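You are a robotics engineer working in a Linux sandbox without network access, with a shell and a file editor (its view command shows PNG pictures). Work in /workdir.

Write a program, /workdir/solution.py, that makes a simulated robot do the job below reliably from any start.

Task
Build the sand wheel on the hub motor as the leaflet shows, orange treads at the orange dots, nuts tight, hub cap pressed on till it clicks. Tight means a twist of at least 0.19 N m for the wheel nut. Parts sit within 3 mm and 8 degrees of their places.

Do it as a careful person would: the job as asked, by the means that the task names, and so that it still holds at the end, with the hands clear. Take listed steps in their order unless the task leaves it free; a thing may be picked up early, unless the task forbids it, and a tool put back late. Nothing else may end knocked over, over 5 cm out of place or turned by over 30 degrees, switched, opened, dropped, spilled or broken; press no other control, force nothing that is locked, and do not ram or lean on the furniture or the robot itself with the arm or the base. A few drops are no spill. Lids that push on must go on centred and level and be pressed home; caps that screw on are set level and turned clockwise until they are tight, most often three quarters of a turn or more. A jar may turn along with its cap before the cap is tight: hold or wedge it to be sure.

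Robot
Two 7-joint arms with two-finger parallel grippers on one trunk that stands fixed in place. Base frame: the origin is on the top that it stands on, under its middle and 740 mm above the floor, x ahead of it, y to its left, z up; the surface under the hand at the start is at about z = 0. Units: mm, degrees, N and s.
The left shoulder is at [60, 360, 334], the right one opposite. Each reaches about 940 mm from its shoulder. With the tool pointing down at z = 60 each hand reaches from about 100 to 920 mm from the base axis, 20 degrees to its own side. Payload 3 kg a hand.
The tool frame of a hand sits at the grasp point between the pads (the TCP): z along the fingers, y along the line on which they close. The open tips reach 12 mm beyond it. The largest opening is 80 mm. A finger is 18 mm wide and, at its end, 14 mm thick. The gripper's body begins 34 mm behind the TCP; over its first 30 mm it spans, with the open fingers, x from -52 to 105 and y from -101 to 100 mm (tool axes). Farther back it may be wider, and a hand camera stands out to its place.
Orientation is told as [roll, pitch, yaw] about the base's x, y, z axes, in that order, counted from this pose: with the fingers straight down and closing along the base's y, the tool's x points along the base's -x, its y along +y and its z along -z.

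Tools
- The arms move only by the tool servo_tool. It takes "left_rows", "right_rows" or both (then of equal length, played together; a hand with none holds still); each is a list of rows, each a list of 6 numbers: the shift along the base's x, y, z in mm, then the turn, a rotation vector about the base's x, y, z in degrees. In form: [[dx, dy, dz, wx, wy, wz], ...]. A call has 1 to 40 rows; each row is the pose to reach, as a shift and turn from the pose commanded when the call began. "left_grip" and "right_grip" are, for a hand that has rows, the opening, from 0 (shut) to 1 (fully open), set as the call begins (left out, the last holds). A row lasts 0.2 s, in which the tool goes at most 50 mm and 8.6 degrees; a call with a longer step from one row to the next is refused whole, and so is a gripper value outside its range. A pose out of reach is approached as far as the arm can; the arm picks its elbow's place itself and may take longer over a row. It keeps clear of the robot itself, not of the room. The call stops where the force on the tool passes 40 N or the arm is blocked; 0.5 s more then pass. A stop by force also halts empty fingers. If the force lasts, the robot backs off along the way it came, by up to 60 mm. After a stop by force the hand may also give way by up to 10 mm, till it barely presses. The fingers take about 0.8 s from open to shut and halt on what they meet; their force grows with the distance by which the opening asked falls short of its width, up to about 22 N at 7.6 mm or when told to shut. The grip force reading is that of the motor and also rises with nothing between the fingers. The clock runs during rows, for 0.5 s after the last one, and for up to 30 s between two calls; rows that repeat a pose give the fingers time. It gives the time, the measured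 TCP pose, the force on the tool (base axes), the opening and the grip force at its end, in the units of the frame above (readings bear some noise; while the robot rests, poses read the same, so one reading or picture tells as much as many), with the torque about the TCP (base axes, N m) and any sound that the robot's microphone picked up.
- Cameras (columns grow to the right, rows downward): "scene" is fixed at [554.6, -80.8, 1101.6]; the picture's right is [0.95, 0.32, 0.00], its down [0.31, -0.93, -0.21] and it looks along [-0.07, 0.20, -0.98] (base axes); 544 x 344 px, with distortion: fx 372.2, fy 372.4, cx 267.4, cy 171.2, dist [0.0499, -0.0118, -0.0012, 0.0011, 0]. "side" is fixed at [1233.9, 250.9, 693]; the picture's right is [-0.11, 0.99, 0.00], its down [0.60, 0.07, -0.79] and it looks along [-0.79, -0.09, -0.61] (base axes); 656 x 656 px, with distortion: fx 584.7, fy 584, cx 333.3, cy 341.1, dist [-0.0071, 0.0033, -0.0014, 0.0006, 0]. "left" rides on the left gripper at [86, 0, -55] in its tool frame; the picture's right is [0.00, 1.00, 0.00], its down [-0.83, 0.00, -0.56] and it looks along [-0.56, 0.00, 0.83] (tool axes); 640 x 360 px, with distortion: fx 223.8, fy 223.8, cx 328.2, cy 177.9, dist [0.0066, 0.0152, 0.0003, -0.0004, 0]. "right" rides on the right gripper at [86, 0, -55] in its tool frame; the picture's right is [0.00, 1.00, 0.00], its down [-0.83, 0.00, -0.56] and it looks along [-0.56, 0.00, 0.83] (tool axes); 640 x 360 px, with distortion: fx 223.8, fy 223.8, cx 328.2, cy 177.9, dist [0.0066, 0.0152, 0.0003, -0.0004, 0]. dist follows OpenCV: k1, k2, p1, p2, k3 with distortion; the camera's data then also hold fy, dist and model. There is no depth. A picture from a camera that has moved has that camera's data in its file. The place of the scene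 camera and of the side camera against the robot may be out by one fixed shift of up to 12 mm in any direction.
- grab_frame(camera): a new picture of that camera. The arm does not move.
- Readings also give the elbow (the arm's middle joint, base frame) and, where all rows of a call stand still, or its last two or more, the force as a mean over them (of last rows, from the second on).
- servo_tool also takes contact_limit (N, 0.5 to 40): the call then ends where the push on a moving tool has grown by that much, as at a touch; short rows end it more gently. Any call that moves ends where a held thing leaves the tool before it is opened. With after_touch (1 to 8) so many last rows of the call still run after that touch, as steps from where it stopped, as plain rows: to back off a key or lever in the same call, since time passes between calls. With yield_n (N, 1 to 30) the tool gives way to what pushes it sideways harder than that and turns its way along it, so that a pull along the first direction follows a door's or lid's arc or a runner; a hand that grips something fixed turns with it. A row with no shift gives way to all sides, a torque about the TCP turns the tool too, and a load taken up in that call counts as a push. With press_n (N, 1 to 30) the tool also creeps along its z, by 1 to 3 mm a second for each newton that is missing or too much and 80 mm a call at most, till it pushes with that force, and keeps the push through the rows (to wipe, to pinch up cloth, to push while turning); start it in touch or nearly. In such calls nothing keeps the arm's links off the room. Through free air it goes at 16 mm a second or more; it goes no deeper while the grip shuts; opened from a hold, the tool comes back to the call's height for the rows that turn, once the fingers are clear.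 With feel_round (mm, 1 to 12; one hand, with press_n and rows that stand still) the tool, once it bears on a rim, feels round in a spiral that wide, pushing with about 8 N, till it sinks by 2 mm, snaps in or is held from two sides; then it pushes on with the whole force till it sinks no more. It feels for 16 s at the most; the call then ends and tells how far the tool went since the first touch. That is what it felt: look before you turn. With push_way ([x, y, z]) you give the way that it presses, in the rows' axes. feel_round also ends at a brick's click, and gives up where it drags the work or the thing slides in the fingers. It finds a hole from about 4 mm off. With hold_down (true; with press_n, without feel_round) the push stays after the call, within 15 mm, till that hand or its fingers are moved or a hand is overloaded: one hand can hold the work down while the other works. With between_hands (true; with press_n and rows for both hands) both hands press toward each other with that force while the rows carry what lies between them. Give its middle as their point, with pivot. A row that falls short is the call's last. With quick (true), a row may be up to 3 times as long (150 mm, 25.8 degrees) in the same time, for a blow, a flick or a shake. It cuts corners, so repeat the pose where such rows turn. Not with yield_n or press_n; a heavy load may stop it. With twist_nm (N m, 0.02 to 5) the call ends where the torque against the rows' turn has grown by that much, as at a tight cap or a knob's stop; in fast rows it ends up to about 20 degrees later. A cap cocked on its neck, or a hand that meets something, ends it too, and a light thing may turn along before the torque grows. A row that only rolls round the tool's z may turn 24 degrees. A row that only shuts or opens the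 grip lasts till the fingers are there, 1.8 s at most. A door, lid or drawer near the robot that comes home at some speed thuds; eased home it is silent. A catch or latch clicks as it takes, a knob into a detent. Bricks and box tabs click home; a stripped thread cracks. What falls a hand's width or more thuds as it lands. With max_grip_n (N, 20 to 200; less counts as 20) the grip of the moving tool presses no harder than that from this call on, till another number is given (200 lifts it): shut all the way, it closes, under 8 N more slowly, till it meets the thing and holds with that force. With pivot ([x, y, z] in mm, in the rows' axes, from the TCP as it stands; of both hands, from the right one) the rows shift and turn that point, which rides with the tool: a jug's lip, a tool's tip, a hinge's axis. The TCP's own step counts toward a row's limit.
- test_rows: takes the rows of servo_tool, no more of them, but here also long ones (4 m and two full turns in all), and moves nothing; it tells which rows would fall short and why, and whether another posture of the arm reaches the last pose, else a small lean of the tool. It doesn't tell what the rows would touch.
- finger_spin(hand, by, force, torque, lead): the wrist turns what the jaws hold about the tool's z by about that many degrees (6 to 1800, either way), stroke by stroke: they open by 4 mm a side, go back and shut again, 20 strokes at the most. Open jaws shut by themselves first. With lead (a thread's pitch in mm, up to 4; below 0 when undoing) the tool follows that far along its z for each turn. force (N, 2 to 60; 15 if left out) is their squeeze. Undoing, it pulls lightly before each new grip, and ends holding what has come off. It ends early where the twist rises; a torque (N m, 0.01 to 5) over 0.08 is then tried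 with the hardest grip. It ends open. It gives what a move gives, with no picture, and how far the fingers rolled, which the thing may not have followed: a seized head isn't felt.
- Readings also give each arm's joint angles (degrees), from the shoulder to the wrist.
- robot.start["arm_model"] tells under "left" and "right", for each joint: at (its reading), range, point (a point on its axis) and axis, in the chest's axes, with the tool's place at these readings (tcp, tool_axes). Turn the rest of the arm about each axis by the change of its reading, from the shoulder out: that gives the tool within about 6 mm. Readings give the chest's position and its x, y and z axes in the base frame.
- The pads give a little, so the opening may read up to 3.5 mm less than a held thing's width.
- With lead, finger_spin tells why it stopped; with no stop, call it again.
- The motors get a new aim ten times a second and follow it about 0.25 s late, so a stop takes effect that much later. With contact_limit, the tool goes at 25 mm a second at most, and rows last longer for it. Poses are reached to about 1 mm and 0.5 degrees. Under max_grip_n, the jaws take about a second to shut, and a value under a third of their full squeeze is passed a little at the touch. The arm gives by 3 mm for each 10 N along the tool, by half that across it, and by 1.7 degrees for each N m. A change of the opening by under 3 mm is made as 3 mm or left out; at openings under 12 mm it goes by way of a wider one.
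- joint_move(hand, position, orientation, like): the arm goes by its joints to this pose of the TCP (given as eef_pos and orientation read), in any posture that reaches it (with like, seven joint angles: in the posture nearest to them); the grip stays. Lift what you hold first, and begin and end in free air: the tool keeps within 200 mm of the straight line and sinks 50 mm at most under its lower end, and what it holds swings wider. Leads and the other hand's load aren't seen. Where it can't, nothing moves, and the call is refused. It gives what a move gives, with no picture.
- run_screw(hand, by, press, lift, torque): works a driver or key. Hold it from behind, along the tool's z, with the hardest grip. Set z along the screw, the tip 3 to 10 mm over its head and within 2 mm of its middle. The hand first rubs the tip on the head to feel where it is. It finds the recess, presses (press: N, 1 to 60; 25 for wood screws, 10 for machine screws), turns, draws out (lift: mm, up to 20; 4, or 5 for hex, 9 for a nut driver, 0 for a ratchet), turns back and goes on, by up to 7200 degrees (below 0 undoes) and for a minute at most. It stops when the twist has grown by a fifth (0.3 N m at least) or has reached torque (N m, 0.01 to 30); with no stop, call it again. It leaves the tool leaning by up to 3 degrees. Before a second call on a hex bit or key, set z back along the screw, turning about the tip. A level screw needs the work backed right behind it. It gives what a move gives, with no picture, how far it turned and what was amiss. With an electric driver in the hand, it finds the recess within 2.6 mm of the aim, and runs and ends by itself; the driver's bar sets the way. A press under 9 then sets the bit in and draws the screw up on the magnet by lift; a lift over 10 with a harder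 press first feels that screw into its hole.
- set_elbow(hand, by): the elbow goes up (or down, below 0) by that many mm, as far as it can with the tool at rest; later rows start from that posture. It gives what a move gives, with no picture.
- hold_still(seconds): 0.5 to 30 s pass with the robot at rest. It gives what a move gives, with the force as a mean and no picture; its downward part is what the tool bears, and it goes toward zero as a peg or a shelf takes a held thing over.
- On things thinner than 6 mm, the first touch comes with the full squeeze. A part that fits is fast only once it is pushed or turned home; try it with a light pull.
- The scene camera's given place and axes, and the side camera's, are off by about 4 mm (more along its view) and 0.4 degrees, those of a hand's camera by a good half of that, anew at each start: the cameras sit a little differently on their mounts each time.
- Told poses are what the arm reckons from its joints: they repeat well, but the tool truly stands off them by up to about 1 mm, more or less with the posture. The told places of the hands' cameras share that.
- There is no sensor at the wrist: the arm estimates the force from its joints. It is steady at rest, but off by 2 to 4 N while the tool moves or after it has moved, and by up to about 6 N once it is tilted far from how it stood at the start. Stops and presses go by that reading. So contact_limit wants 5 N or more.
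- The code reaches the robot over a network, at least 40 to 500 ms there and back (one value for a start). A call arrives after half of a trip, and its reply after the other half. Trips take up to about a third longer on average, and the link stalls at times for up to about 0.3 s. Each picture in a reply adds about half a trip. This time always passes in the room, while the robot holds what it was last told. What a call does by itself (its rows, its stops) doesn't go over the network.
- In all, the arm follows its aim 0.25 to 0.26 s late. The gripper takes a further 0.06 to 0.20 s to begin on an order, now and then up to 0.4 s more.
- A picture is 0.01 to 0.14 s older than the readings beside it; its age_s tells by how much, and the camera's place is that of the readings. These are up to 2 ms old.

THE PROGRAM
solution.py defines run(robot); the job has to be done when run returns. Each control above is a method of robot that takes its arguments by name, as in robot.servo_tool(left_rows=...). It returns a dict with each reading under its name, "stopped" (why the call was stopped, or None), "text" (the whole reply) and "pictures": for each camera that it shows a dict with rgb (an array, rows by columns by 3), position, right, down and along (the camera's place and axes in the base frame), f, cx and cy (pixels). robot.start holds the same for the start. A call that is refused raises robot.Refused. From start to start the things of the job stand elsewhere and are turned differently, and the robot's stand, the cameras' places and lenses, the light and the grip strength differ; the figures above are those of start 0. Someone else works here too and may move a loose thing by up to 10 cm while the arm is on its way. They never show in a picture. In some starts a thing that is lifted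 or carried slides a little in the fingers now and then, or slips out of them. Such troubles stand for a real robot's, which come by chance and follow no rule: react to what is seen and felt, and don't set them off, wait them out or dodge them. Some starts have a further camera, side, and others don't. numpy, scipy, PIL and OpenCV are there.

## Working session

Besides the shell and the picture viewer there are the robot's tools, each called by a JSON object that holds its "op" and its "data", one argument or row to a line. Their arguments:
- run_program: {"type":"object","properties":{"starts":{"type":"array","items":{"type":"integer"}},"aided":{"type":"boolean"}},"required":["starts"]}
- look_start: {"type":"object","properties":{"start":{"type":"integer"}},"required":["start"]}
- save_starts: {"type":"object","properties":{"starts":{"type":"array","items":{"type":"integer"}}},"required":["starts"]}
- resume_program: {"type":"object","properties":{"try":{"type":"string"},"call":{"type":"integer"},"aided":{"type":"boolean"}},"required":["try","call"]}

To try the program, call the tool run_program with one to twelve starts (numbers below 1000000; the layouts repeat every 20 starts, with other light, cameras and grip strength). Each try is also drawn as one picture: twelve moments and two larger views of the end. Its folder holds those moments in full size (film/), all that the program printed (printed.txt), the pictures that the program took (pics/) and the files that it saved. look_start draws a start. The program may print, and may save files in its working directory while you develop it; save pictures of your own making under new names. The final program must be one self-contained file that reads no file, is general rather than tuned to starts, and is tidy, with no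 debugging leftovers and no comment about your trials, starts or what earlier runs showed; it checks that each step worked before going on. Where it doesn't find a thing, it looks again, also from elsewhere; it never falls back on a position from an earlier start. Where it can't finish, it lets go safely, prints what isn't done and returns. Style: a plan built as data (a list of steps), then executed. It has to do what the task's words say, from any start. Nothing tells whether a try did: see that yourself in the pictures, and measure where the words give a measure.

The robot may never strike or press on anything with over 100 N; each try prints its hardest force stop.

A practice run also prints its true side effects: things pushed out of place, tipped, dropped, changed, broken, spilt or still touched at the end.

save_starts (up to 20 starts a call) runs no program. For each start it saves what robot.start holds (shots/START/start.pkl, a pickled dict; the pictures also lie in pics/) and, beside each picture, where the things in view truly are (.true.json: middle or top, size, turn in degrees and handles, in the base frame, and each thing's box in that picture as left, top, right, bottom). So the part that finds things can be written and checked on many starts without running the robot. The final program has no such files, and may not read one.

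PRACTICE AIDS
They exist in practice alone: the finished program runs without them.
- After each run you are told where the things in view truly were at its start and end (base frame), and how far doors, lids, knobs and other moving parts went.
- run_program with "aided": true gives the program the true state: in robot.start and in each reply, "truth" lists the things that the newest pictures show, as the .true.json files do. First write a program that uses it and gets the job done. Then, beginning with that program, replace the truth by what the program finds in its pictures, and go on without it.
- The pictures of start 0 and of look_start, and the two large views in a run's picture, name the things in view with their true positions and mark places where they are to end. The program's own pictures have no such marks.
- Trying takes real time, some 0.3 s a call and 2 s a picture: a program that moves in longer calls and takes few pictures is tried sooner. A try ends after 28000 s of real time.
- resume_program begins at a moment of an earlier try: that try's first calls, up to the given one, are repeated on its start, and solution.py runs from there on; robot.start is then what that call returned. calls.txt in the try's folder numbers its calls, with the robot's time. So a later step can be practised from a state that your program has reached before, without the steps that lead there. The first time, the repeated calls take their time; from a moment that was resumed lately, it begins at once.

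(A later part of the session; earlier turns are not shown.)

```bash
cd /workdir && cat src/g_plan.py; cat dev/log.py dev/mk.sh dev/build.sh dev/show.py
```

```text
# ---------------------------------------------------------------- choosing grasps and ways

LET_GO = 8.0    # by how much the jaws open to let a part go


@dataclass(eq=False)
class Take:
    """A way for a hand to take a part: the number of the grasp, and the opening to come with."""
    hand: Hand
    part: Part
    index: int
    gap: float
    cost: float

    @property
    def grasp(self):
        return self.part.kind.grasps.poses[self.index]

    @property
    def width(self):
        return self.part.kind.grasps.widths[self.index]

    @property
    def tool(self):
        return self.part.pose @ self.grasp


class Planner:
    """Chooses poses and ways that the arms reach without touching anything."""

    def __init__(self, bench, hands):
        self.bench, self.hands = bench, hands
        self.failed = []    # hands and tool poses that have not worked

    def other(self, hand):
        return self.hands[hand is self.hands[0]]

    @staticmethod
    def arm_room(hand, joints, things):
        """How near the wrist and the forearm come to the things."""
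        points = hand.arm.forward(joints)[1]
        middles = points[:, 4:5] + np.linspace(0, 0.6, 4)[:, None] * (points[:, 3:4] - points[:, 4:5])
        large = [moved(pose, body.solids) for body, pose in things if body.reach > 60 and body is not FEET]
        return outside(np.concatenate(large), middles).min(1) - 65

    def costs(self, hand, tools, gaps, things, moves=(shift(z=-20), shift(z=-STAND_OFF)), least=1.0):
        """How awkward it is for a hand to come to each tool pose; infinite where it can't."""
        tools = np.reshape(tools, (-1, 4, 4))
        gaps, costs = np.round(gaps + np.zeros(len(tools))).astype(int), np.full(len(tools), np.inf)
        for gap in set(gaps):
            k, room = np.flatnonzero(gaps == gap), np.full(len(tools), np.inf)
            for move in (np.eye(4), *moves):
                room[k] = np.minimum(room[k], clearance(gripper(gap), tools[k] @ move, things))
                k = k[room[k] > least]
            if len(k):
                joints, margin = hand.arm.solve(tools[k])
                margin = np.minimum(margin, hand.arm.solve(tools[k] @ shift(z=-STAND_OFF))[1])
                cost = 5 * np.exp(-np.maximum(margin, 0) / 15) + 8 * np.exp(-room[k] / 3)
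                costs[k] = np.where((margin > 5) & (self.arm_room(hand, joints, things) > 0), cost, np.inf)
        return costs

    def shunned(self, hand, tool):
        """How many times the hand has failed at about this pose."""
        return sum(hand is who and np.all(np.less(apart(tool, pose), (25, 14))) for who, pose in self.failed)

    def takes(self, part, things):
        """The ways in which a resting part can be taken."""
        grasps, takes = part.kind.grasps, []
        tools = part.pose @ grasps.poses
        steep = np.flatnonzero(lean(tools) < 62)
        for hand in self.hands:
            costs = [self.costs(hand, tools[steep], grasps.widths[steep] + spare, things) + extra
                     for spare, extra in ((14, 0), (7, 2))]
            for k, wide, narrow in zip(steep, *costs):
                cost = min(wide, narrow) + grasps.costs[k] + (lean(tools[k]) / 22) ** 2
                if np.isfinite(cost) and clearance(gripper(round(grasps.widths[k])), [
                        shift(z=rise) @ tools[k] for rise in (20, 50)], things, 1.0).min() > 0:
                    takes.append(Take(hand, part, k, grasps.widths[k] + (14 if wide <= narrow else 7), cost))
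        return takes

    def lies_free(self, part):
        """Whether the part can be lifted without lifting another."""
        lifted = [shift(z=rise) @ part.pose for rise in (6, 14, 25, 40)]
        return clearance(part.kind.shape, lifted, self.bench.bodies(part), 1.0).min() > -2

    def seat_costs(self, hand, part, grasp, width, seats):
        """How awkward each of the seats is for a part held in this way."""
        tools = seats @ shift(z=part.kind.home) @ grasp
        costs = self.costs(hand, tools, width + LET_GO, self.bench.things(part), least=-1.5)
        return np.where(lean(tools) < 52, costs + (lean(tools) / 15) ** 2, np.inf)

    def seating_costs(self, hand, part, seats):
        """For each of a part's grasps, the cost of its best seat."""
        grasps = part.kind.grasps
        costs = np.full(len(grasps.poses), np.inf)
        k = np.flatnonzero(grasps.seating)
        seats = seats[:1] if part.kind.shape.round_part else seats
        tools = seats[:, None] @ shift(z=part.kind.home) @ grasps.poses[k]
        gaps = np.tile(grasps.widths[k] + LET_GO, len(seats))
        found = self.costs(hand, tools, gaps, self.bench.things(part), least=0.0)
        costs[k] = found.reshape(len(seats), -1).min(0) + (lean(grasps.poses[k]) / 15) ** 2
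        if part.kind.shape.round_part:
            twins = np.abs(grasps.poses[k, None, 2] - grasps.poses[None, k, 2]).sum(2) < 0.01
            costs[k] = np.where(twins, costs[k], np.inf).min(1)
        return costs

    def picks(self, parts, seats=None):
        """Ways to take one of the parts: to seat it at once, then to hand it over, then to set it down."""
        takes = [take for part in [part for part in parts if self.lies_free(part)] or parts
                 for take in self.takes(part, self.bench.things(part))]
        for take in takes:
            take.cost += 6 * self.shunned(take.hand, take.tool) + apart(take.hand.pose, take.tool)[0] / 600
        takes.sort(key=lambda take: take.cost)
        if takes and seats is not None:
            ends = {hand: self.seating_costs(hand, takes[0].part, seats) for hand in self.hands}
            direct = sorted((take.cost + ends[take.hand][take.index], i) for i, take in enumerate(takes))
            yield from (takes[i] for cost, i in direct if cost < 22)
            pairs = [(take.cost + cost, i, index) for i, take in enumerate(takes[:250]) for cost, index in
                     self.partners(take.part, take.grasp, take.width, ends[self.other(take.hand)])[:2]]
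            for _, i, index in sorted(pairs)[:60]:
                if self.meeting_places(takes[i].hand, takes[i].part, takes[i].grasp, takes[i].width, index):
                    yield takes[i]
        yield from sorted(takes, key=lambda take: take.cost + min(
            (cost for _, cost in self.rests(take.part.kind.shape, take.grasp, take.width)), default=50))

    @staticmethod
    def partners(part, grasp, width, ends):
        """Costs and numbers of the grasps in which a second hand can take over a held part to seat it."""
        grasps, found = part.kind.grasps, []
        spread = np.degrees(np.arccos(np.clip(grasps.poses[:, :3, 2] @ grasp[:3, 2], -1, 1)))
        able = np.isfinite(ends) & (spread > 85)
        giver = [(gripper(round(gap)), grasp) for gap in (width, width + LET_GO)]
        for size in set(grasps.widths[able]):
            k = np.flatnonzero(able & (grasps.widths == size))
            room = clearance(gripper(round(size + 14)), grasps.poses[k], giver)
            k, room = k[room > 2], room[room > 2]
            room = np.minimum(room, clearance(gripper(round(size)), grasps.poses[k], giver))
            found += [(ends[i] + grasps.costs[i] + 25 / gap, i) for i, gap in zip(k, room) if gap > 2]
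        return sorted(found)

    def meeting_places(self, giver, part, grasp, width, index):
        """Poses for a part, best first, in which the other hand can take it over in this grasp."""
        taker, taken = self.other(giver), part.kind.grasps.poses[index]
        across = (taken[:3, 2] - grasp[:3, 2]) * (1 if giver.side == "left" else -1)
        own = inv(frame(np.zeros(3), across, -taken[:3, 2] - grasp[:3, 2] + 1e-3 * taken[:3, 0]))
        places = np.array([self.bench.board @ shift(x, 110, z) @ frame(np.zeros(3), polar(1, a), UP) @ turn(z=roll) @ own
                           for x, z in ((190, 215), (-150, 240), (120, 300))
                           for a in (65, 90, 115) for roll in range(-90, 91, 30)])
        things, costs = self.bench.things(part), 0.0
        for hand, held, gap in ((giver, grasp, width), (taker, taken, part.kind.grasps.widths[index])):
            costs += self.costs(hand, places @ held, gap + 14, things, least=9.0) + (lean(places @ held) / 70) ** 2
        costs += places[:, 2, 3] / 100
        return [places[i] for i in np.argsort(costs)[:6] if np.isfinite(costs[i])]

    @staticmethod
    def rests(shape, grasp, width):
        """Poses on a floor, with their costs, in which a part held in this way can be set down."""
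        rests = [(shape.resting(up) @ turn(z=a), cost) for up, cost in shape.rests
                 for a in (range(0, 360, 30) if shape.round_part and not up[2] else [0])]
        return [(rest, cost + (lean(rest @ grasp) / 30) ** 2) for rest, cost in rests if lean(rest @ grasp) < 65
                and apply(rest @ grasp, gripper(round(width + LET_GO)).dots)[:, 2].min() > -1.5]

    def resting_places(self, hand):
        """Poses, best first, in which the held part could be set down on a free spot."""
        part, spots = hand.load, self.bench.free_spots(hand.load)[:30:3]
        found = []
        for rest, cost in self.rests(part.kind.shape, hand.grasp, hand.gap):
            if part.kind.shape is TREAD and rest[2, 2] > 0.99:      # on its tab, it stands well only between rails
                found += [(pose, cost) for pose in self.bench.free_rails(part)]
                cost += 25
            found += [(shift(*spot) @ turn(z=a) @ rest, cost + 0.3 * i)
                      for i, spot in enumerate(spots) for a in range(0, 360, 45)]
        if not found:
            return []
        places, costs = (np.array(column) for column in zip(*found))
        tools = shift(z=2) @ places @ hand.grasp
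        costs += self.costs(hand, tools, hand.gap + LET_GO, self.bench.things(part), least=0.0)
        return [places[i] for i in np.argsort(costs)[:12] if np.isfinite(costs[i])]

    def way(self, hand, goal, gap=None, then=()):
        """Rows through free air to the goal, from which the arm can go on through `then`; or None."""
        other = self.other(hand)
        things = self.bench.things(hand.load) + [(gripper(round(other.gap)), other.pose)]
        moving = [(gripper(round(max(hand.gap, gap or 0))), np.eye(4))]
        moving += [(hand.load.kind.shape, inv(hand.grasp))] if hand.load else []
        dots = np.vstack([apply(pose, body.dots) for body, pose in moving])

        def raised(pose, height):
            return shift(z=max(0.0, height - apply(pose, dots)[:, 2].min())) @ pose

        def is_clear(rows):
            poses = np.array([pose for a, b in zip([hand.aim] + rows, rows) for pose in line(a, b, 23)])
            room = np.min([clearance(body, poses @ pose, things, 14.0) for body, pose in moving], 0)
            steps = np.array([[between(end, pose) for pose in poses] for end in (hand.aim, goal)])
            across = np.linalg.norm(steps[..., [0, 1, 3, 4, 5]], axis=2).min(0)
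            need = np.minimum(0.06 * across - 1, 12)
            need = np.where(np.linalg.norm(steps[0], axis=1) < 50, np.minimum(need, room[0] - 2), need)
            return (room > need).all() and self.arm_room(hand, hand.arm.solve(poses)[0], things).min() > 0

        back, asked = shift(z=-80), 0
        hub = over(apply(self.bench.board, [0, 60, 0]) if self.bench.board is not None else goal[:3, 3], 0)
        detours = [([], []), ([], [goal @ back]), ([hand.aim @ back], []), ([hand.aim @ back], [goal @ back])]
        for middle, (leave, arrive), height in itertools.product(([], [hub]), detours, (95, 165, 300)):
            ends = [(leave or [hand.aim])[0], *middle, (arrive or [goal])[0]]
            stops = [hand.aim, *leave, *(raised(pose, height) for pose in ends), *arrive, goal]
            if apart(hand.aim, goal)[0] < 70 and apart(hand.aim, goal)[1] < 20 and not asked and height == 95:
                stops = [hand.aim, goal]
            rows = [row for a, b in zip(stops, stops[1:]) for row in hand.sweep(a, b)] + [goal]
            if is_clear(rows):
                if hand.reaches(rows + list(then)):
                    return rows
                asked += 1
                if asked > 2:
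                    break
        return None


# ======== dev appendix
import pickle, time, os, sys, builtins, traceback
try:
    import threadpoolctl; threadpoolctl.threadpool_limits(1)
except Exception: pass
cv2.setNumThreads(1)
np.set_printoptions(precision=1,suppress=True,linewidth=200)
CFG=dict(stop=None,troubles=99,resume=None,skip=())
KINDS={k.name:k for k in (HUB,)+RIMS+SMALL_PARTS}
class Link:
    def __init__(s,robot): s.r=robot; s.start=robot.start; s.n=0; s.t=0; s.Refused=robot.Refused; s.truth={}; s.last=None
    def __getattr__(s,k):
        def f(**a):
            try: r=getattr(s.r,k)(**a)
            except s.r.Refused as e: log('   REFUSED',k,str(e)[:200]); raise
            finally: s.n+=1
            s.t=r.get('t',s.t)
            if k=='grab_frame': s.last=r.get('truth'); s.pics=r['pictures']
            if k=='test_rows':
                if 'every row' not in r['text']: log('   test',list(a)[0][:5],r['text'][:190].replace('\n',' '))
            elif r.get('stopped') and 'as much as was asked' not in r['stopped']: log('   STOP',k,r['stopped'][:200])
            if r.get('heard'): log('   HEARD',r['heard'])
            if k in('finger_spin','joint_move'): log('  ',k,r.get('fingers rolled'),r.get('stopped'))
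            return r
        return f
LINK=None; META={}; FITS=[]
def log(*a):
    with open('log.txt','a') as f: builtins.print(f'{LINK.n:4d} {LINK.t:5.0f}',*a,file=f)
class Halt(Exception): pass
def terr(kind,pose):
    if not LINK.last: return ''
    c=apply(pose,[3.6,0,-3.85] if kind.shape is TREAD else [0,0,{'slotted rim':6,'outer rim':1.5,'hub motor':14}.get(kind.name,0)])
    T=[t for t in LINK.last if t['name']==kind.name]
    if not T: return 'truth none'
    t=min(T,key=lambda t:np.linalg.norm(c-t['centre'])); return f"terr {c-t['centre']} tilt {angle(pose[:3,2],UP):.0f}/{t['tilt']}"
def wrap_(cls,name,f):
    old=getattr(cls,name); setattr(cls,name,lambda s,*a,**k:f(old,s,*a,**k))
def _look(old,s):
    v=old(s); v.n=LINK.n; p=LINK.pics[s.side]
    META[v.n]=dict(pic={k:p[k] for k in p if k!='rgb'},side=s.side,tool=s.pose,gap=s.gap,error=s.mount.error,offset=s.mount.offset,truth=LINK.last); return v
wrap_(Hand,'look',_look)
def _sight(old,s,hand,part,guesses,view=None):
    pose,score=old(s,hand,part,guesses,view); FITS.append((LINK.n,part.kind.name,part.pose,pose,score))
    log(f"   see {hand.side[0]}{'H' if hand.load else ' '} {part.kind.name} {score:.2f} n{len(guesses)} d{between(part.pose,pose)} {terr(part.kind,pose)}"); return pose,score
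wrap_(Job,'sight',_sight)
def _grip(old,s,t):
    log(f'   grip {t.hand.side[0]} {t.part.kind.name} at {t.part.place.round()} w{t.width:.0f} lean {lean(t.tool):.0f} gap+{t.gap-t.width:.0f} cost {t.cost:.1f} spot {t.grasp[:3,3]} along {t.grasp[:3,2]}')
    old(s,t); log(f"   got {t.hand.gap} off {between(t.tool,t.hand.pose)[:3]} F{t.hand.reply[t.hand.side+'_ft_force']} j{np.round(t.hand.reply[t.hand.side+'_joint angles']).astype(int)}")
wrap_(Job,'grip',_grip)
def _aim(old,s,hand,step,seat):
    r=old(s,hand,step,seat); s._seat=r; log('   anchor',between(seat,r)); return r
wrap_(Job,'aim_at_seat',_aim)
def _rel(old,s,hand):
    if getattr(s,'_seat',None) is not None and hand.load: log('   let go at',between(s._seat,hand.load.pose),'F',hand.reply[hand.side+'_ft_force'])
    s._seat=None; old(s,hand)
wrap_(Job,'release',_rel)
for _n in('hand_over','set_down','search','survey'):
    wrap_(Job,_n,lambda old,s,*a,_n=_n,**k:(log('  ',_n.upper()),old(s,*a,**k))[1])
def _stock(old,s,views,low,high):
    t=time.process_time(); old(s,views,low,high); last=LINK.last
    LINK.last=[x for v in views for x in (META[v.n]['truth'] or [])]
    log(f'   stock {len(views)} views {[v.n for v in views]} {time.process_time()-t:.0f}s missing',{k.name:n for k,n in s.missing().items()})
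    FITS.extend((-views[-1].n,p.kind.name,p.pose,p.pose,0) for p in s.parts)
    for p in s.loose():
        if (low<p.place).all() and (p.place<high).all(): log('     ',p.kind.name,p.place.round(),terr(p.kind,p.pose))
    LINK.last=last
wrap_(Bench,'take_stock',_stock)
_run=run
def run(robot):
    global LINK,print,Job
    LINK=Link(robot); job=[]; troubles=[]; J=Job; t0=time.time()
    ck=pickle.load(open(CFG['resume'],'rb')) if CFG['resume'] else None
    if ck: LINK.start={**ck['start'],**robot.start}; LINK.n=ck['n']
    init=J.__init__
    def init2(s,r):
        init(s,r); job.append(s)
        if ck:
            s.bench.board=ck['board']; s.bench.parts=[Part(KINDS[k],p,PLAN[i] if isinstance(i,int) else i) for k,p,i in ck['parts']]
            s.done={PLAN[i] for i in ck['done']}; s.lost=ck['lost']
            for h,m,(ld,g) in zip(s.hands,ck['mounts'],ck['loads']):
                h.mount.__dict__.update(m)
                if ld is not None: h.load,h.grasp=s.bench.parts[ld],g
                h.read(LINK.start); h.aim=h.pose
        s.done|={st for st in PLAN if any(w in st.words for w in CFG['skip'])}
    J.__init__=init2
    def pr(*a):
        text=' '.join(map(str,a)); s=job[0]; log(text,f'[cpu {time.process_time():.0f} real {time.time()-t0:.0f}]')
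        if 'trouble' in text:
            troubles.append(text)
            if len(troubles)>=CFG['troubles']: raise Halt
        if any(text==st.words for st in PLAN):
            if text.startswith('look for'): log('   mounts',*[between(np.eye(4),h.mount.error).round(2).tolist() for h in s.hands],s.hands[0].mount.offset,terr(HUB,s.bench.of(HUB)[0].pose),heading(s.bench.board[:3,0]).round(2))
            CK[LINK.n]=pickle.dumps(dict(n=LINK.n,start={k:v for k,v in LINK.start.items() if k not in('pictures','truth')},board=s.bench.board,parts=[(p.kind.name,p.pose,PLAN.index(p.step) if p.step in PLAN else p.step) for p in s.bench.parts],done=[PLAN.index(x) for x in s.done],lost=s.lost,mounts=[h.mount.__dict__ for h in s.hands],loads=[(s.bench.parts.index(h.load) if h.load else None,h.grasp) for h in s.hands]))
            if CFG['stop'] and CFG['stop'] in text: raise Halt
    CK={}; print=pr
    try: _run(LINK)
    except Halt: pass
    except Exception: log(traceback.format_exc()); builtins.print('CRASH',traceback.format_exc()[-300:])
    pickle.dump(dict(meta=META,fits=FITS,ck=CK),open('dbg.pkl','wb'))
    import resource
    builtins.print(f'done {len(job[0].done)}/{len(PLAN)} troubles {len(troubles)} cpu {time.process_time():.0f} real {time.time()-t0:.0f} MB {resource.getrusage(0).ru_maxrss//1000}')
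#!/bin/bash
# mk.sh "stop='..',troubles=3" : dev build
cd /workdir; echo "CFG.update($1)" > /tmp/cfg.py; echo "import os; os.environ['OPENBLAS_NUM_THREADS']=os.environ['OMP_NUM_THREADS']='1'" > /tmp/head.py
cat src/[a-z]_*.py > dev/lib.py; cat /tmp/head.py dev/lib.py dev/log.py /tmp/cfg.py > solution.py; python3 -m py_compile solution.py
#!/bin/bash
# build.sh [extra.py ...] : solution.py = src (+ dev appendices)
cd /workdir; cat src/[a-z]_*.py > dev/lib.py
cat dev/lib.py "$@" > solution.py
# show.py RUN cols scale n[:full|:raw] ... : pictures of a dev run with the fits drawn -> view/a.png
import sys,glob,os; os.environ['OPENBLAS_NUM_THREADS']='1'
exec(open('/workdir/dev/meas.py').read())
KINDS={k.name:k for k in (HUB,)+RIMS+SMALL_PARTS}
class Run:
    def __init__(s,name):
        s.dir=f'/workdir/runs/{name}'; d=pickle.load(open(s.dir+'/dbg.pkl','rb')); s.meta,s.fits,s.ck=d['meta'],d['fits'],d['ck']
        pics=sorted((p for p in glob.glob(s.dir+'/pics/*.png') if not os.path.basename(p).startswith('000')),key=lambda p:int(os.path.basename(p).split('_')[0]))
        s.pic=dict(zip(sorted(s.meta),pics[-len(s.meta):])); s.mounts={}
    def checkpoint(s,n): return pickle.loads(s.ck[max(k for k in s.ck if k<=n)])
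    def bench(s,n):
        c=s.checkpoint(n); b=Bench(); b.board=c['board']; b.parts=[Part(KINDS[k],p,PLAN[i] if isinstance(i,int) else i) for k,p,i in c['parts']]; return b
    def view(s,n,tint=True):
        m=s.meta[n]; c=s.checkpoint(n); mt=s.mounts.setdefault(m['side'],Mount()); mt.error,mt.offset=m['error'],m['offset']
        if not mt.greys: mt.greys=list(c['mounts'][m['side']=='right']['greys'])
        v=View({**m['pic'],'rgb':cv2.imread(s.pic[n])[:,:,::-1].copy()},mt,m['tool'],m['gap']); v.truth=m['truth']; v.tool=m['tool']; v.n=n
        if tint and c['board'] is not None: v.tints=tints(v,moved(c['board'],BOARD.solids),BOARD_TOP)
        return v
if __name__=='__main__' and sys.argv[0].endswith('show.py'):
    R=Run(sys.argv[1]); cols=int(sys.argv[2]); sc=float(sys.argv[3]); ims=[]
    for a in sys.argv[4:]:
        n,_,mode=a.partition(':'); n=int(n); v=R.view(n,False)
        items=[(KINDS[k].shape,p) for m,k,_,p,_ in R.fits if abs(m)==n and (m>0 or mode=='full')]
        if mode in('full','raw') or not items:
            im=(255*(v.rgb[:,:,::-1]/255.)**0.7).astype(np.uint8); im=cv2.resize(im,None,fx=sc,fy=sc,interpolation=cv2.INTER_CUBIC)
            for sh,T in (items if mode!='raw' else []):
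                for u in v.project(apply(T,sh.points[sh.seen(apply(inv(T),v.eye))])): cv2.circle(im,tuple(np.round(np.clip(u,-9,9999)*sc).astype(int)),0,(0,255,255),-1)
        else: im=overlay(v,items[-1:] if mode!='bare' else [],sc,(100,80),items[-1][1][:3,3])
        cv2.putText(im,a,(3,14),0,0.5,(0,255,0),1); ims.append(im)
    H=max(i.shape[0] for i in ims); W=max(i.shape[1] for i in ims)
    grid([cv2.copyMakeBorder(i,0,H-i.shape[0],0,W-i.shape[1],0) for i in ims],cols)
```

```bash
cd /workdir && cat src/a_geom.py src/b_shapes.py
```

```text
"""Builds the sand wheel on the hub motor.

The hand cameras find each part by fitting its edges. A planner picks grasps and ways that touch
nothing else; a part that lies the wrong way up is passed from one hand to the other. PLAN, near
the end, lists the steps.
"""

import functools
import itertools
from dataclasses import dataclass

import cv2
import numpy as np
from scipy import ndimage
from scipy.linalg import block_diag
from scipy.spatial import ConvexHull, cKDTree
from scipy.spatial.transform import Rotation

# ---------------------------------------------------------------- poses
# A pose is a 4 x 4 matrix. Lengths are in mm, angles in degrees.

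UP = np.array([0.0, 0.0, 1.0])
FINGERS_DOWN = np.diag([-1.0, 1.0, -1.0, 1.0])


def unit(v):
    v = np.asarray(v, float)
    return v / (np.linalg.norm(v, axis=-1, keepdims=True) + 1e-12)


def shift(x=0.0, y=0.0, z=0.0):
    pose = np.eye(4)
    pose[:3, 3] = x, y, z
    return pose


def turn(x=0.0, y=0.0, z=0.0):
    """The pose that turns by this rotation vector."""
    pose = np.eye(4)
    pose[:3, :3] = Rotation.from_rotvec([x, y, z], degrees=True).as_matrix()
    return pose


def frame(origin, z, y):
    """The pose at origin with this z axis, and its y axis as near to y as can be."""
    z = unit(z)
    x = unit(np.cross(y, z))
    pose = shift(*origin)
    pose[:3, :3] = np.column_stack([x, np.cross(z, x), z])
    return pose


def inv(pose):
    out = np.eye(4)
    out[:3, :3] = pose[:3, :3].T
    out[:3, 3] = -pose[:3, :3].T @ pose[:3, 3]
    return out


def apply(pose, points):
    return np.asarray(points, float) @ pose[:3, :3].T + pose[:3, 3]


def between(a, b):
    """Shift and rotation vector from pose a to pose b, in the base's axes."""
    spin = Rotation.from_matrix(b[:3, :3] @ a[:3, :3].T).as_rotvec(degrees=True)
    return np.r_[b[:3, 3] - a[:3, 3], spin]


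def stepped(pose, step):
    """The pose after a shift and turn in the base's axes; undoes between()."""
    out = turn(*step[3:]) @ pose
    out[:3, 3] = pose[:3, 3] + step[:3]
    return out


def apart(a, b):
    """Distance and angle between two poses."""
    step = between(a, b)
    return np.linalg.norm(step[:3]), np.linalg.norm(step[3:])


def angle(a, b):
    return np.degrees(np.arccos(np.clip(unit(a) @ unit(b), -1, 1)))


def lean(poses):
    """How far the fingers point from straight down."""
    return np.degrees(np.arccos(np.clip(-poses[..., 2, 2], -1, 1)))


def over(place, yaw, pitch=0.0, back=0.0):
    """The tool pointing at a place from so far back; its camera looks toward yaw."""
    return shift(*place) @ turn(z=yaw) @ turn(y=pitch) @ FINGERS_DOWN @ shift(z=-back)


def heading(v):
    return np.degrees(np.arctan2(v[1], v[0]))


def wrap(degrees, period=360.0):
    return (degrees + period / 2) % period - period / 2


def polar(radius, degrees, z=0.0):
    a = np.radians(degrees)
    return np.stack(np.broadcast_arrays(radius * np.cos(a), radius * np.sin(a), z), -1).astype(float)


# ---------------------------------------------------------------- shapes

def solid(corners):
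    """A convex solid as 14 planes (outward normal and offset)."""
    planes = np.unique(ConvexHull(corners).equations.round(4), axis=0)
    return planes[np.arange(14) % len(planes)]


def box(x0, x1, y0, y1, z0, z1):
    return np.array(list(itertools.product((x0, x1), (y0, y1), (z0, z1))), float)


def drum(radius, z0, z1, x=0.0, y=0.0):
    return np.vstack([polar(radius, np.arange(0, 360, 30), z) for z in (z0, z1)]) + [x, y, 0]


def moved(pose, solids):
    return solids @ inv(pose)


def outside(solids, points):
    """How far each point lies outside the nearest of the solids."""
    if not len(solids):
        return np.full(np.shape(points)[:-1], np.inf)
    reach = points @ solids[..., :3].reshape(-1, 3).T + solids[..., 3].ravel()
    return reach.reshape(*reach.shape[:-1], *solids.shape[:2]).max(-1).min(-1)


def hidden(solids, points, eye, pared=0.4):
    """Which points the solids, pared down a little, hide from the eye."""
    if not len(solids) or not len(points):
        return np.zeros(len(points), bool)
    normals = solids[..., :3].reshape(-1, 3).T
    height = points @ normals + solids[..., 3].ravel() + pared
    rise = (eye - points) @ normals
    crossing = -height / np.where(np.abs(rise) < 1e-9, 1e-9, rise)
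    form = (len(points), *solids.shape[:2])
    enter = np.where(rise < 0, crossing, 0.0).reshape(form).max(2)
    leave = np.where(rise >= 0, crossing, 1.0).reshape(form).min(2)
    return (leave > np.maximum(enter, 0)).any(1)


def edges_of(rings, pitch=2.5):
    """Points on the edges of a skin over stacked rings: place, direction, both faces' normals."""
    rings = np.asarray(rings, float)
    ahead = np.roll(rings, -1, 1)
    sides = unit(np.cross(ahead[1:] - rings[:-1], rings[1:] - ahead[:-1]))
    caps = [unit(np.cross(r, np.roll(r, -1, 0)).sum(0)) + 0 * r for r in (rings[0], rings[-1])]
    faces = np.concatenate([-caps[0][None], sides, caps[1][None]])
    rows = []
    for starts, ends, one, other in ((rings, ahead, faces[:-1], faces[1:]),
                                     (rings[:-1], rings[1:], sides, np.roll(sides, 1, 1))):
        for a, b, n, m in zip(*(x.reshape(-1, 3) for x in (starts, ends, one, other))):
            count = max(1, round(np.linalg.norm(b - a) / pitch))
            rows += [[a + (b - a) * (i + 0.5) / count, unit(b - a), n, m] for i in range(count)]
    return np.array(rows)


def lathe(profile, x=0.0, y=0.0, sides=36):
    """Edges of a turned body; the profile (radius, z) runs up its outside, then inward."""
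    around = np.arange(sides) * 360 / sides
    return edges_of([polar(r, around, z) + [x, y, 0] for r, z in profile])


def outline(corners, pitch=2.5):
    """Edges of a mark or a hole in a level face."""
    corners = np.asarray(corners, float)
    rows = []
    for a, b in zip(corners, np.roll(corners, -1, 0)):
        count = max(1, round(np.linalg.norm(b - a) / pitch))
        rows += [[a + (b - a) * (i + 0.5) / count, unit(b - a), UP, 0 * UP] for i in range(count)]
    return np.array(rows)


def circle(radius, centre):
    sides = int(np.clip(radius * 2.5, 14, 120))
    radius /= np.cos(np.pi / sides)
    return outline(polar(radius, np.arange(sides) * 360 / sides) + centre, 99)


def spaced(points, pitch):
    """One of the points from each cube of this size."""
    return points[np.unique(np.round(points / pitch), axis=0, return_index=True)[1]]


def wires(block, pitch):
    """Points along the edges of a convex block."""
    pairs = {pair for face in ConvexHull(block).simplices for pair in itertools.combinations(sorted(face), 2)}
    return np.vstack([np.linspace(block[i], block[j], int(np.linalg.norm(block[i] - block[j]) / pitch) + 2)
                      for i, j in pairs])


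class Body:
    """A thing as convex blocks, with dots on its edges: enough to tell how near two things come."""

    def __init__(self, blocks, dots):
        self.blocks, self.solids, self.dots = blocks, np.array([solid(block) for block in blocks]), dots
        self.low, self.high = np.vstack(blocks).min(0), np.vstack(blocks).max(0)
        self.middle, self.reach = (self.low + self.high) / 2, np.linalg.norm(self.high - self.low) / 2

    def gaps(self, poses, dots, enough):
        """How near these dots come, in each of their poses in this body's frame."""
        places = dots @ poses[:, :3, :3].transpose(0, 2, 1) + poses[:, None, :3, 3]
        near = ((places > self.low - enough) & (places < self.high + enough)).all(2)
        gaps = np.full(near.shape, enough)
        gaps[near] = outside(self.solids, places[near])
        return gaps.min(1)


def blocks_body(*blocks, pitch=12.0):
    return Body(blocks, spaced(np.vstack([wires(block, pitch) for block in blocks]), pitch))


def clearance(body, poses, things, enough=10.0):
    """For each of a body's poses, how near it comes to the things (each a body and its pose)."""
    poses = np.reshape(poses, (-1, 4, 4))
    gaps = np.full(len(poses), enough)
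    for other, place in things:
        there = inv(place) @ poses
        back = np.linalg.inv(there)
        near = (outside(body.solids, back[:, :3, :3] @ other.middle + back[:, :3, 3]) < other.reach + enough)
        near &= outside(other.solids, there[:, :3, :3] @ body.middle + there[:, :3, 3]) < body.reach + enough
        near = np.flatnonzero(near)
        for k in (near[i:i + 24] for i in range(0, len(near), 24)):
            gaps[k] = np.min([gaps[k], other.gaps(there[k], body.dots, enough),
                              body.gaps(back[k], other.dots, enough)], 0)
    return gaps


class Shape(Body):
    """A part as its edges, which the cameras see, and as convex blocks, which fill it.

    rests are its own directions that may point up as it lies about, each with a cost for setting it
    down so; twins are the turns after which it looks much the same."""

    def __init__(self, edges, blocks, rests=((UP, 0),), twins=(), round_part=False, skin=None):
        self.points, self.tangents, self.one, self.other = np.concatenate(edges).transpose(1, 0, 2)
        self.sharp = np.sum(self.one * self.other, 1) < 0.85
        super().__init__(blocks, spaced(self.points, 5))
        self.rests, self.twins, self.round_part = rests, twins, round_part
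        self.radius = np.linalg.norm(np.vstack(blocks), axis=1).max()
        self.corners = spaced(self.points[self.sharp], self.radius / 4)
        self.pitch = self.radius / 14
        span = np.arange(-14, 14.5) * self.pitch
        cells = np.stack(np.meshgrid(span, span, span), -1).reshape(-1, 3)
        depth = outside(self.solids, cells)
        self.filling = cells[depth < 0]
        self.skin = spaced(cells[(depth < -0.8) & (depth > -2.4)], 4) if skin is None else skin

    def resting(self, up):
        """Its pose on the floor z = 0, with this direction of its own pointing up."""
        pose = inv(frame(np.zeros(3), up, [0.3, 0.5, 0.81]))
        return shift(z=-(self.points @ unit(up)).min()) @ pose

    def density(self, spread):
        """How full the space round its middle is, under a bell of this width."""
        bell = np.exp(-0.5 * np.sum((self.filling / spread) ** 2, 1))
        return bell.sum() * (self.pitch / spread / np.sqrt(2 * np.pi)) ** 3

    def differs(self, one, other):
        """By how many mm two poses differ, at the shape's ends."""
        ends = self.radius * (np.array([UP, -UP]) if self.round_part else np.vstack([np.eye(3), -np.eye(3)]))
        return np.linalg.norm(apply(one, ends) - apply(other, ends), axis=1).max()

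    def nearest(self, pose, other):
        """The pose, for a round part turned about its axis to agree with the other one."""
        return frame(pose[:3, 3], pose[:3, 2], other[:3, 1] + 1e-3 * other[:3, 0]) if self.round_part else pose

    def seen(self, eye):
        """Which edge points show to an eye in the part's frame."""
        sight = unit(eye - self.points)
        one, other = np.sum(self.one * sight, 1), np.sum(self.other * sight, 1)
        shown = np.where(self.sharp, np.maximum(one, other) > 0.03, one * other < 0)
        shown[shown] = ~hidden(self.solids, self.points[shown], eye)
        return shown


# The kit's parts, each with z up as it sits in the wheel. A rim's origin is on its top face and
# its x axis runs through a stud hole; a tread's x axis points out of the wheel.

SLOT_RADIUS, STUD_RADIUS = 71.0, 44.0
TREAD_HALF, TAB_LENGTH = 24.8, 7.7
STUD_LENGTH = 74.5
STUDS = (0, 120, 240)


def tread_shape():
    arc = np.linspace(-19, 19, 7)
    ring = np.vstack([polar(80, arc), polar(64, arc[::-1])]) - [SLOT_RADIUS, 0, 0]
    body = [ring + [0, 0, z] for z in (-TREAD_HALF, TREAD_HALF)]
    tab = [np.array([[-3, -13, z], [3, -13, z], [3, 13, z], [-3, 13, z]])
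           for z in (-TREAD_HALF - TAB_LENGTH, -TREAD_HALF)]
    vee = np.array([[15.2, 0], [-9.3, 23.8], [-15.3, 23.8], [9.5, 0], [-15.3, -23.8], [-9.3, -23.8]])
    foot = np.c_[np.sqrt(80 ** 2 - vee[:, 0] ** 2) - SLOT_RADIUS, vee]
    crest = np.c_[17.8 - 0.006 * vee[:, 0] ** 2, vee]
    blocks = [np.vstack([b[[i, i + 2, 11 - i, 13 - i]] for b in body]) for i in (0, 2, 4)]
    blocks += [np.vstack([crest[k], np.c_[[5] * 4, vee[k]]]) for k in ([0, 1, 2, 3], [3, 4, 5, 0])]
    rests = [(UP, 0), (polar(1, 0), 2), (-UP, 5), (polar(1, 180), 4), (polar(1, 71), 9), (polar(1, -71), 9)]
    twins = [shift(x) @ turn(y=over) @ turn(x=a) for over, x in ((0, 0), (180, 0), (180, 5), (180, 10))
             for a in range(0, 360, 90)]
    return Shape([edges_of(body), edges_of(tab), edges_of([foot, crest])], blocks + [np.vstack(tab)],
                 rests, twins[1:])


def rim_shape(plate, boss, bore, height, slots):
    edges = [lathe([(82, -plate), (82, 0)], sides=120),
             lathe([(boss, 0), (boss, height), (bore, height), (bore, height - 0.01)])]
    for a in STUDS:
        edges += [circle(3.4, polar(STUD_RADIUS, a)), circle(12, polar(43, a + 60))]
        edges += [circle(4, polar(57.7, a))] if slots else []
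    slot = np.array([[-3.4, -13.4, 0], [3.4, -13.4, 0], [3.4, 13.4, 0], [-3.4, 13.4, 0]])
    edges += [outline(apply(turn(z=40 * i), slot + [SLOT_RADIUS, 0, 0])) for i in range(slots)]
    return Shape(edges, [drum(boss, 0, height), drum(82, -plate, -0.5)],
                 skin=polar(63, np.arange(0, 360, 4), -1.5))


def motor_shape():
    """Its origin is on the flange that the slotted rim comes to lie on."""
    studs = polar(STUD_RADIUS, np.array(STUDS))[:, :2]
    side = outline([[64.4, -52, -35.2], [64.4, 52, -35.2]])[:42]
    edges = [circle(54.5, np.zeros(3)), circle(10.6, 6.7 * UP)]
    edges += [side @ turn(z=a)[:3, :3] for a in range(0, 360, 90)]
    edges += [lathe([(2.9, 0), (2.9, STUD_LENGTH - 3), (1.5, STUD_LENGTH)], *xy, sides=16) for xy in studs]
    return Shape(edges, [drum(55, -44, -0.5), box(-65, 65, -65, 65, -46, -35.7)]
                 + [drum(3, 0, STUD_LENGTH, *xy) for xy in studs])


def turned_shape(profile, blocks):
    twins = [turn(x=180)] + [turn(z=a) @ turn(x=90) for a in range(0, 360, 60)]
    rests = [(UP, 0), (-UP, 4), (polar(1, 0), 12)]
    return Shape([lathe(profile, sides=30)], [drum(*block) for block in blocks], rests, twins, True)


TREAD, MOTOR = tread_shape(), motor_shape()
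SLOTTED_RIM, OUTER_RIM = rim_shape(8, 19.75, 12.5, 20, 9), rim_shape(10, 16, 11.5, 13, 0)
NUT = turned_shape([(3.2, -11.49), (3.2, -11.5), (7.4, -11.5), (7.4, -0.6), (12.6, -0.6),
                    (12.6, 11.2), (3.2, 11.2), (3.2, 11.19)], [(7.4, -11.5, -0.6), (12.6, -0.6, 11.2)])
CAP = turned_shape([(10.4, -11.9), (10.4, -5.9), (16.35, -5.9), (16.35, 6.7), (14, 10.3), (7, 11.6)],
                   [(10.4, -11.9, -5.9), (16.35, -5.9, 6.7), (14, 6.7, 10.3)])


# The hand, in the tool's frame. All but the fingers is drawn a little larger than it is.

def finger_blocks(gap):
    finger = np.vstack([box(-9, 9, 0, 14, 11, 12), box(-10.5, 10.5, 0, 26, -34, -24)])
    return [(finger + [0, gap / 2, 0]) * [1, side, 1] for side in (1, -1)]


FINGER_DOTS = spaced(wires(finger_blocks(0)[0], 3), 4)
HOUSING = [np.vstack([box(-22, 22, -103, 103, -33, -32), box(-33, 33, -103, 103, -100, -54)]),
           box(-54, -22, -19, 19, -86, -48), box(20, 107, -18, 18, -82, -40),
           drum(60, -265, -100), drum(87, -135, -105)]
HOUSING_DOTS = np.vstack([spaced(wires(block, 6), pitch) for block, pitch in zip(HOUSING, (18, 18, 14, 60, 45))])


@functools.lru_cache(maxsize=None)
def gripper(gap):
    """The hand's body at this opening, in whole mm; its first two solids are the fingers."""
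    fingers = [(FINGER_DOTS + [0, gap / 2, 0]) * [1, side, 1] for side in (1, -1)]
    return Body(finger_blocks(gap) + HOUSING, np.vstack(fingers + [HOUSING_DOTS]))
```

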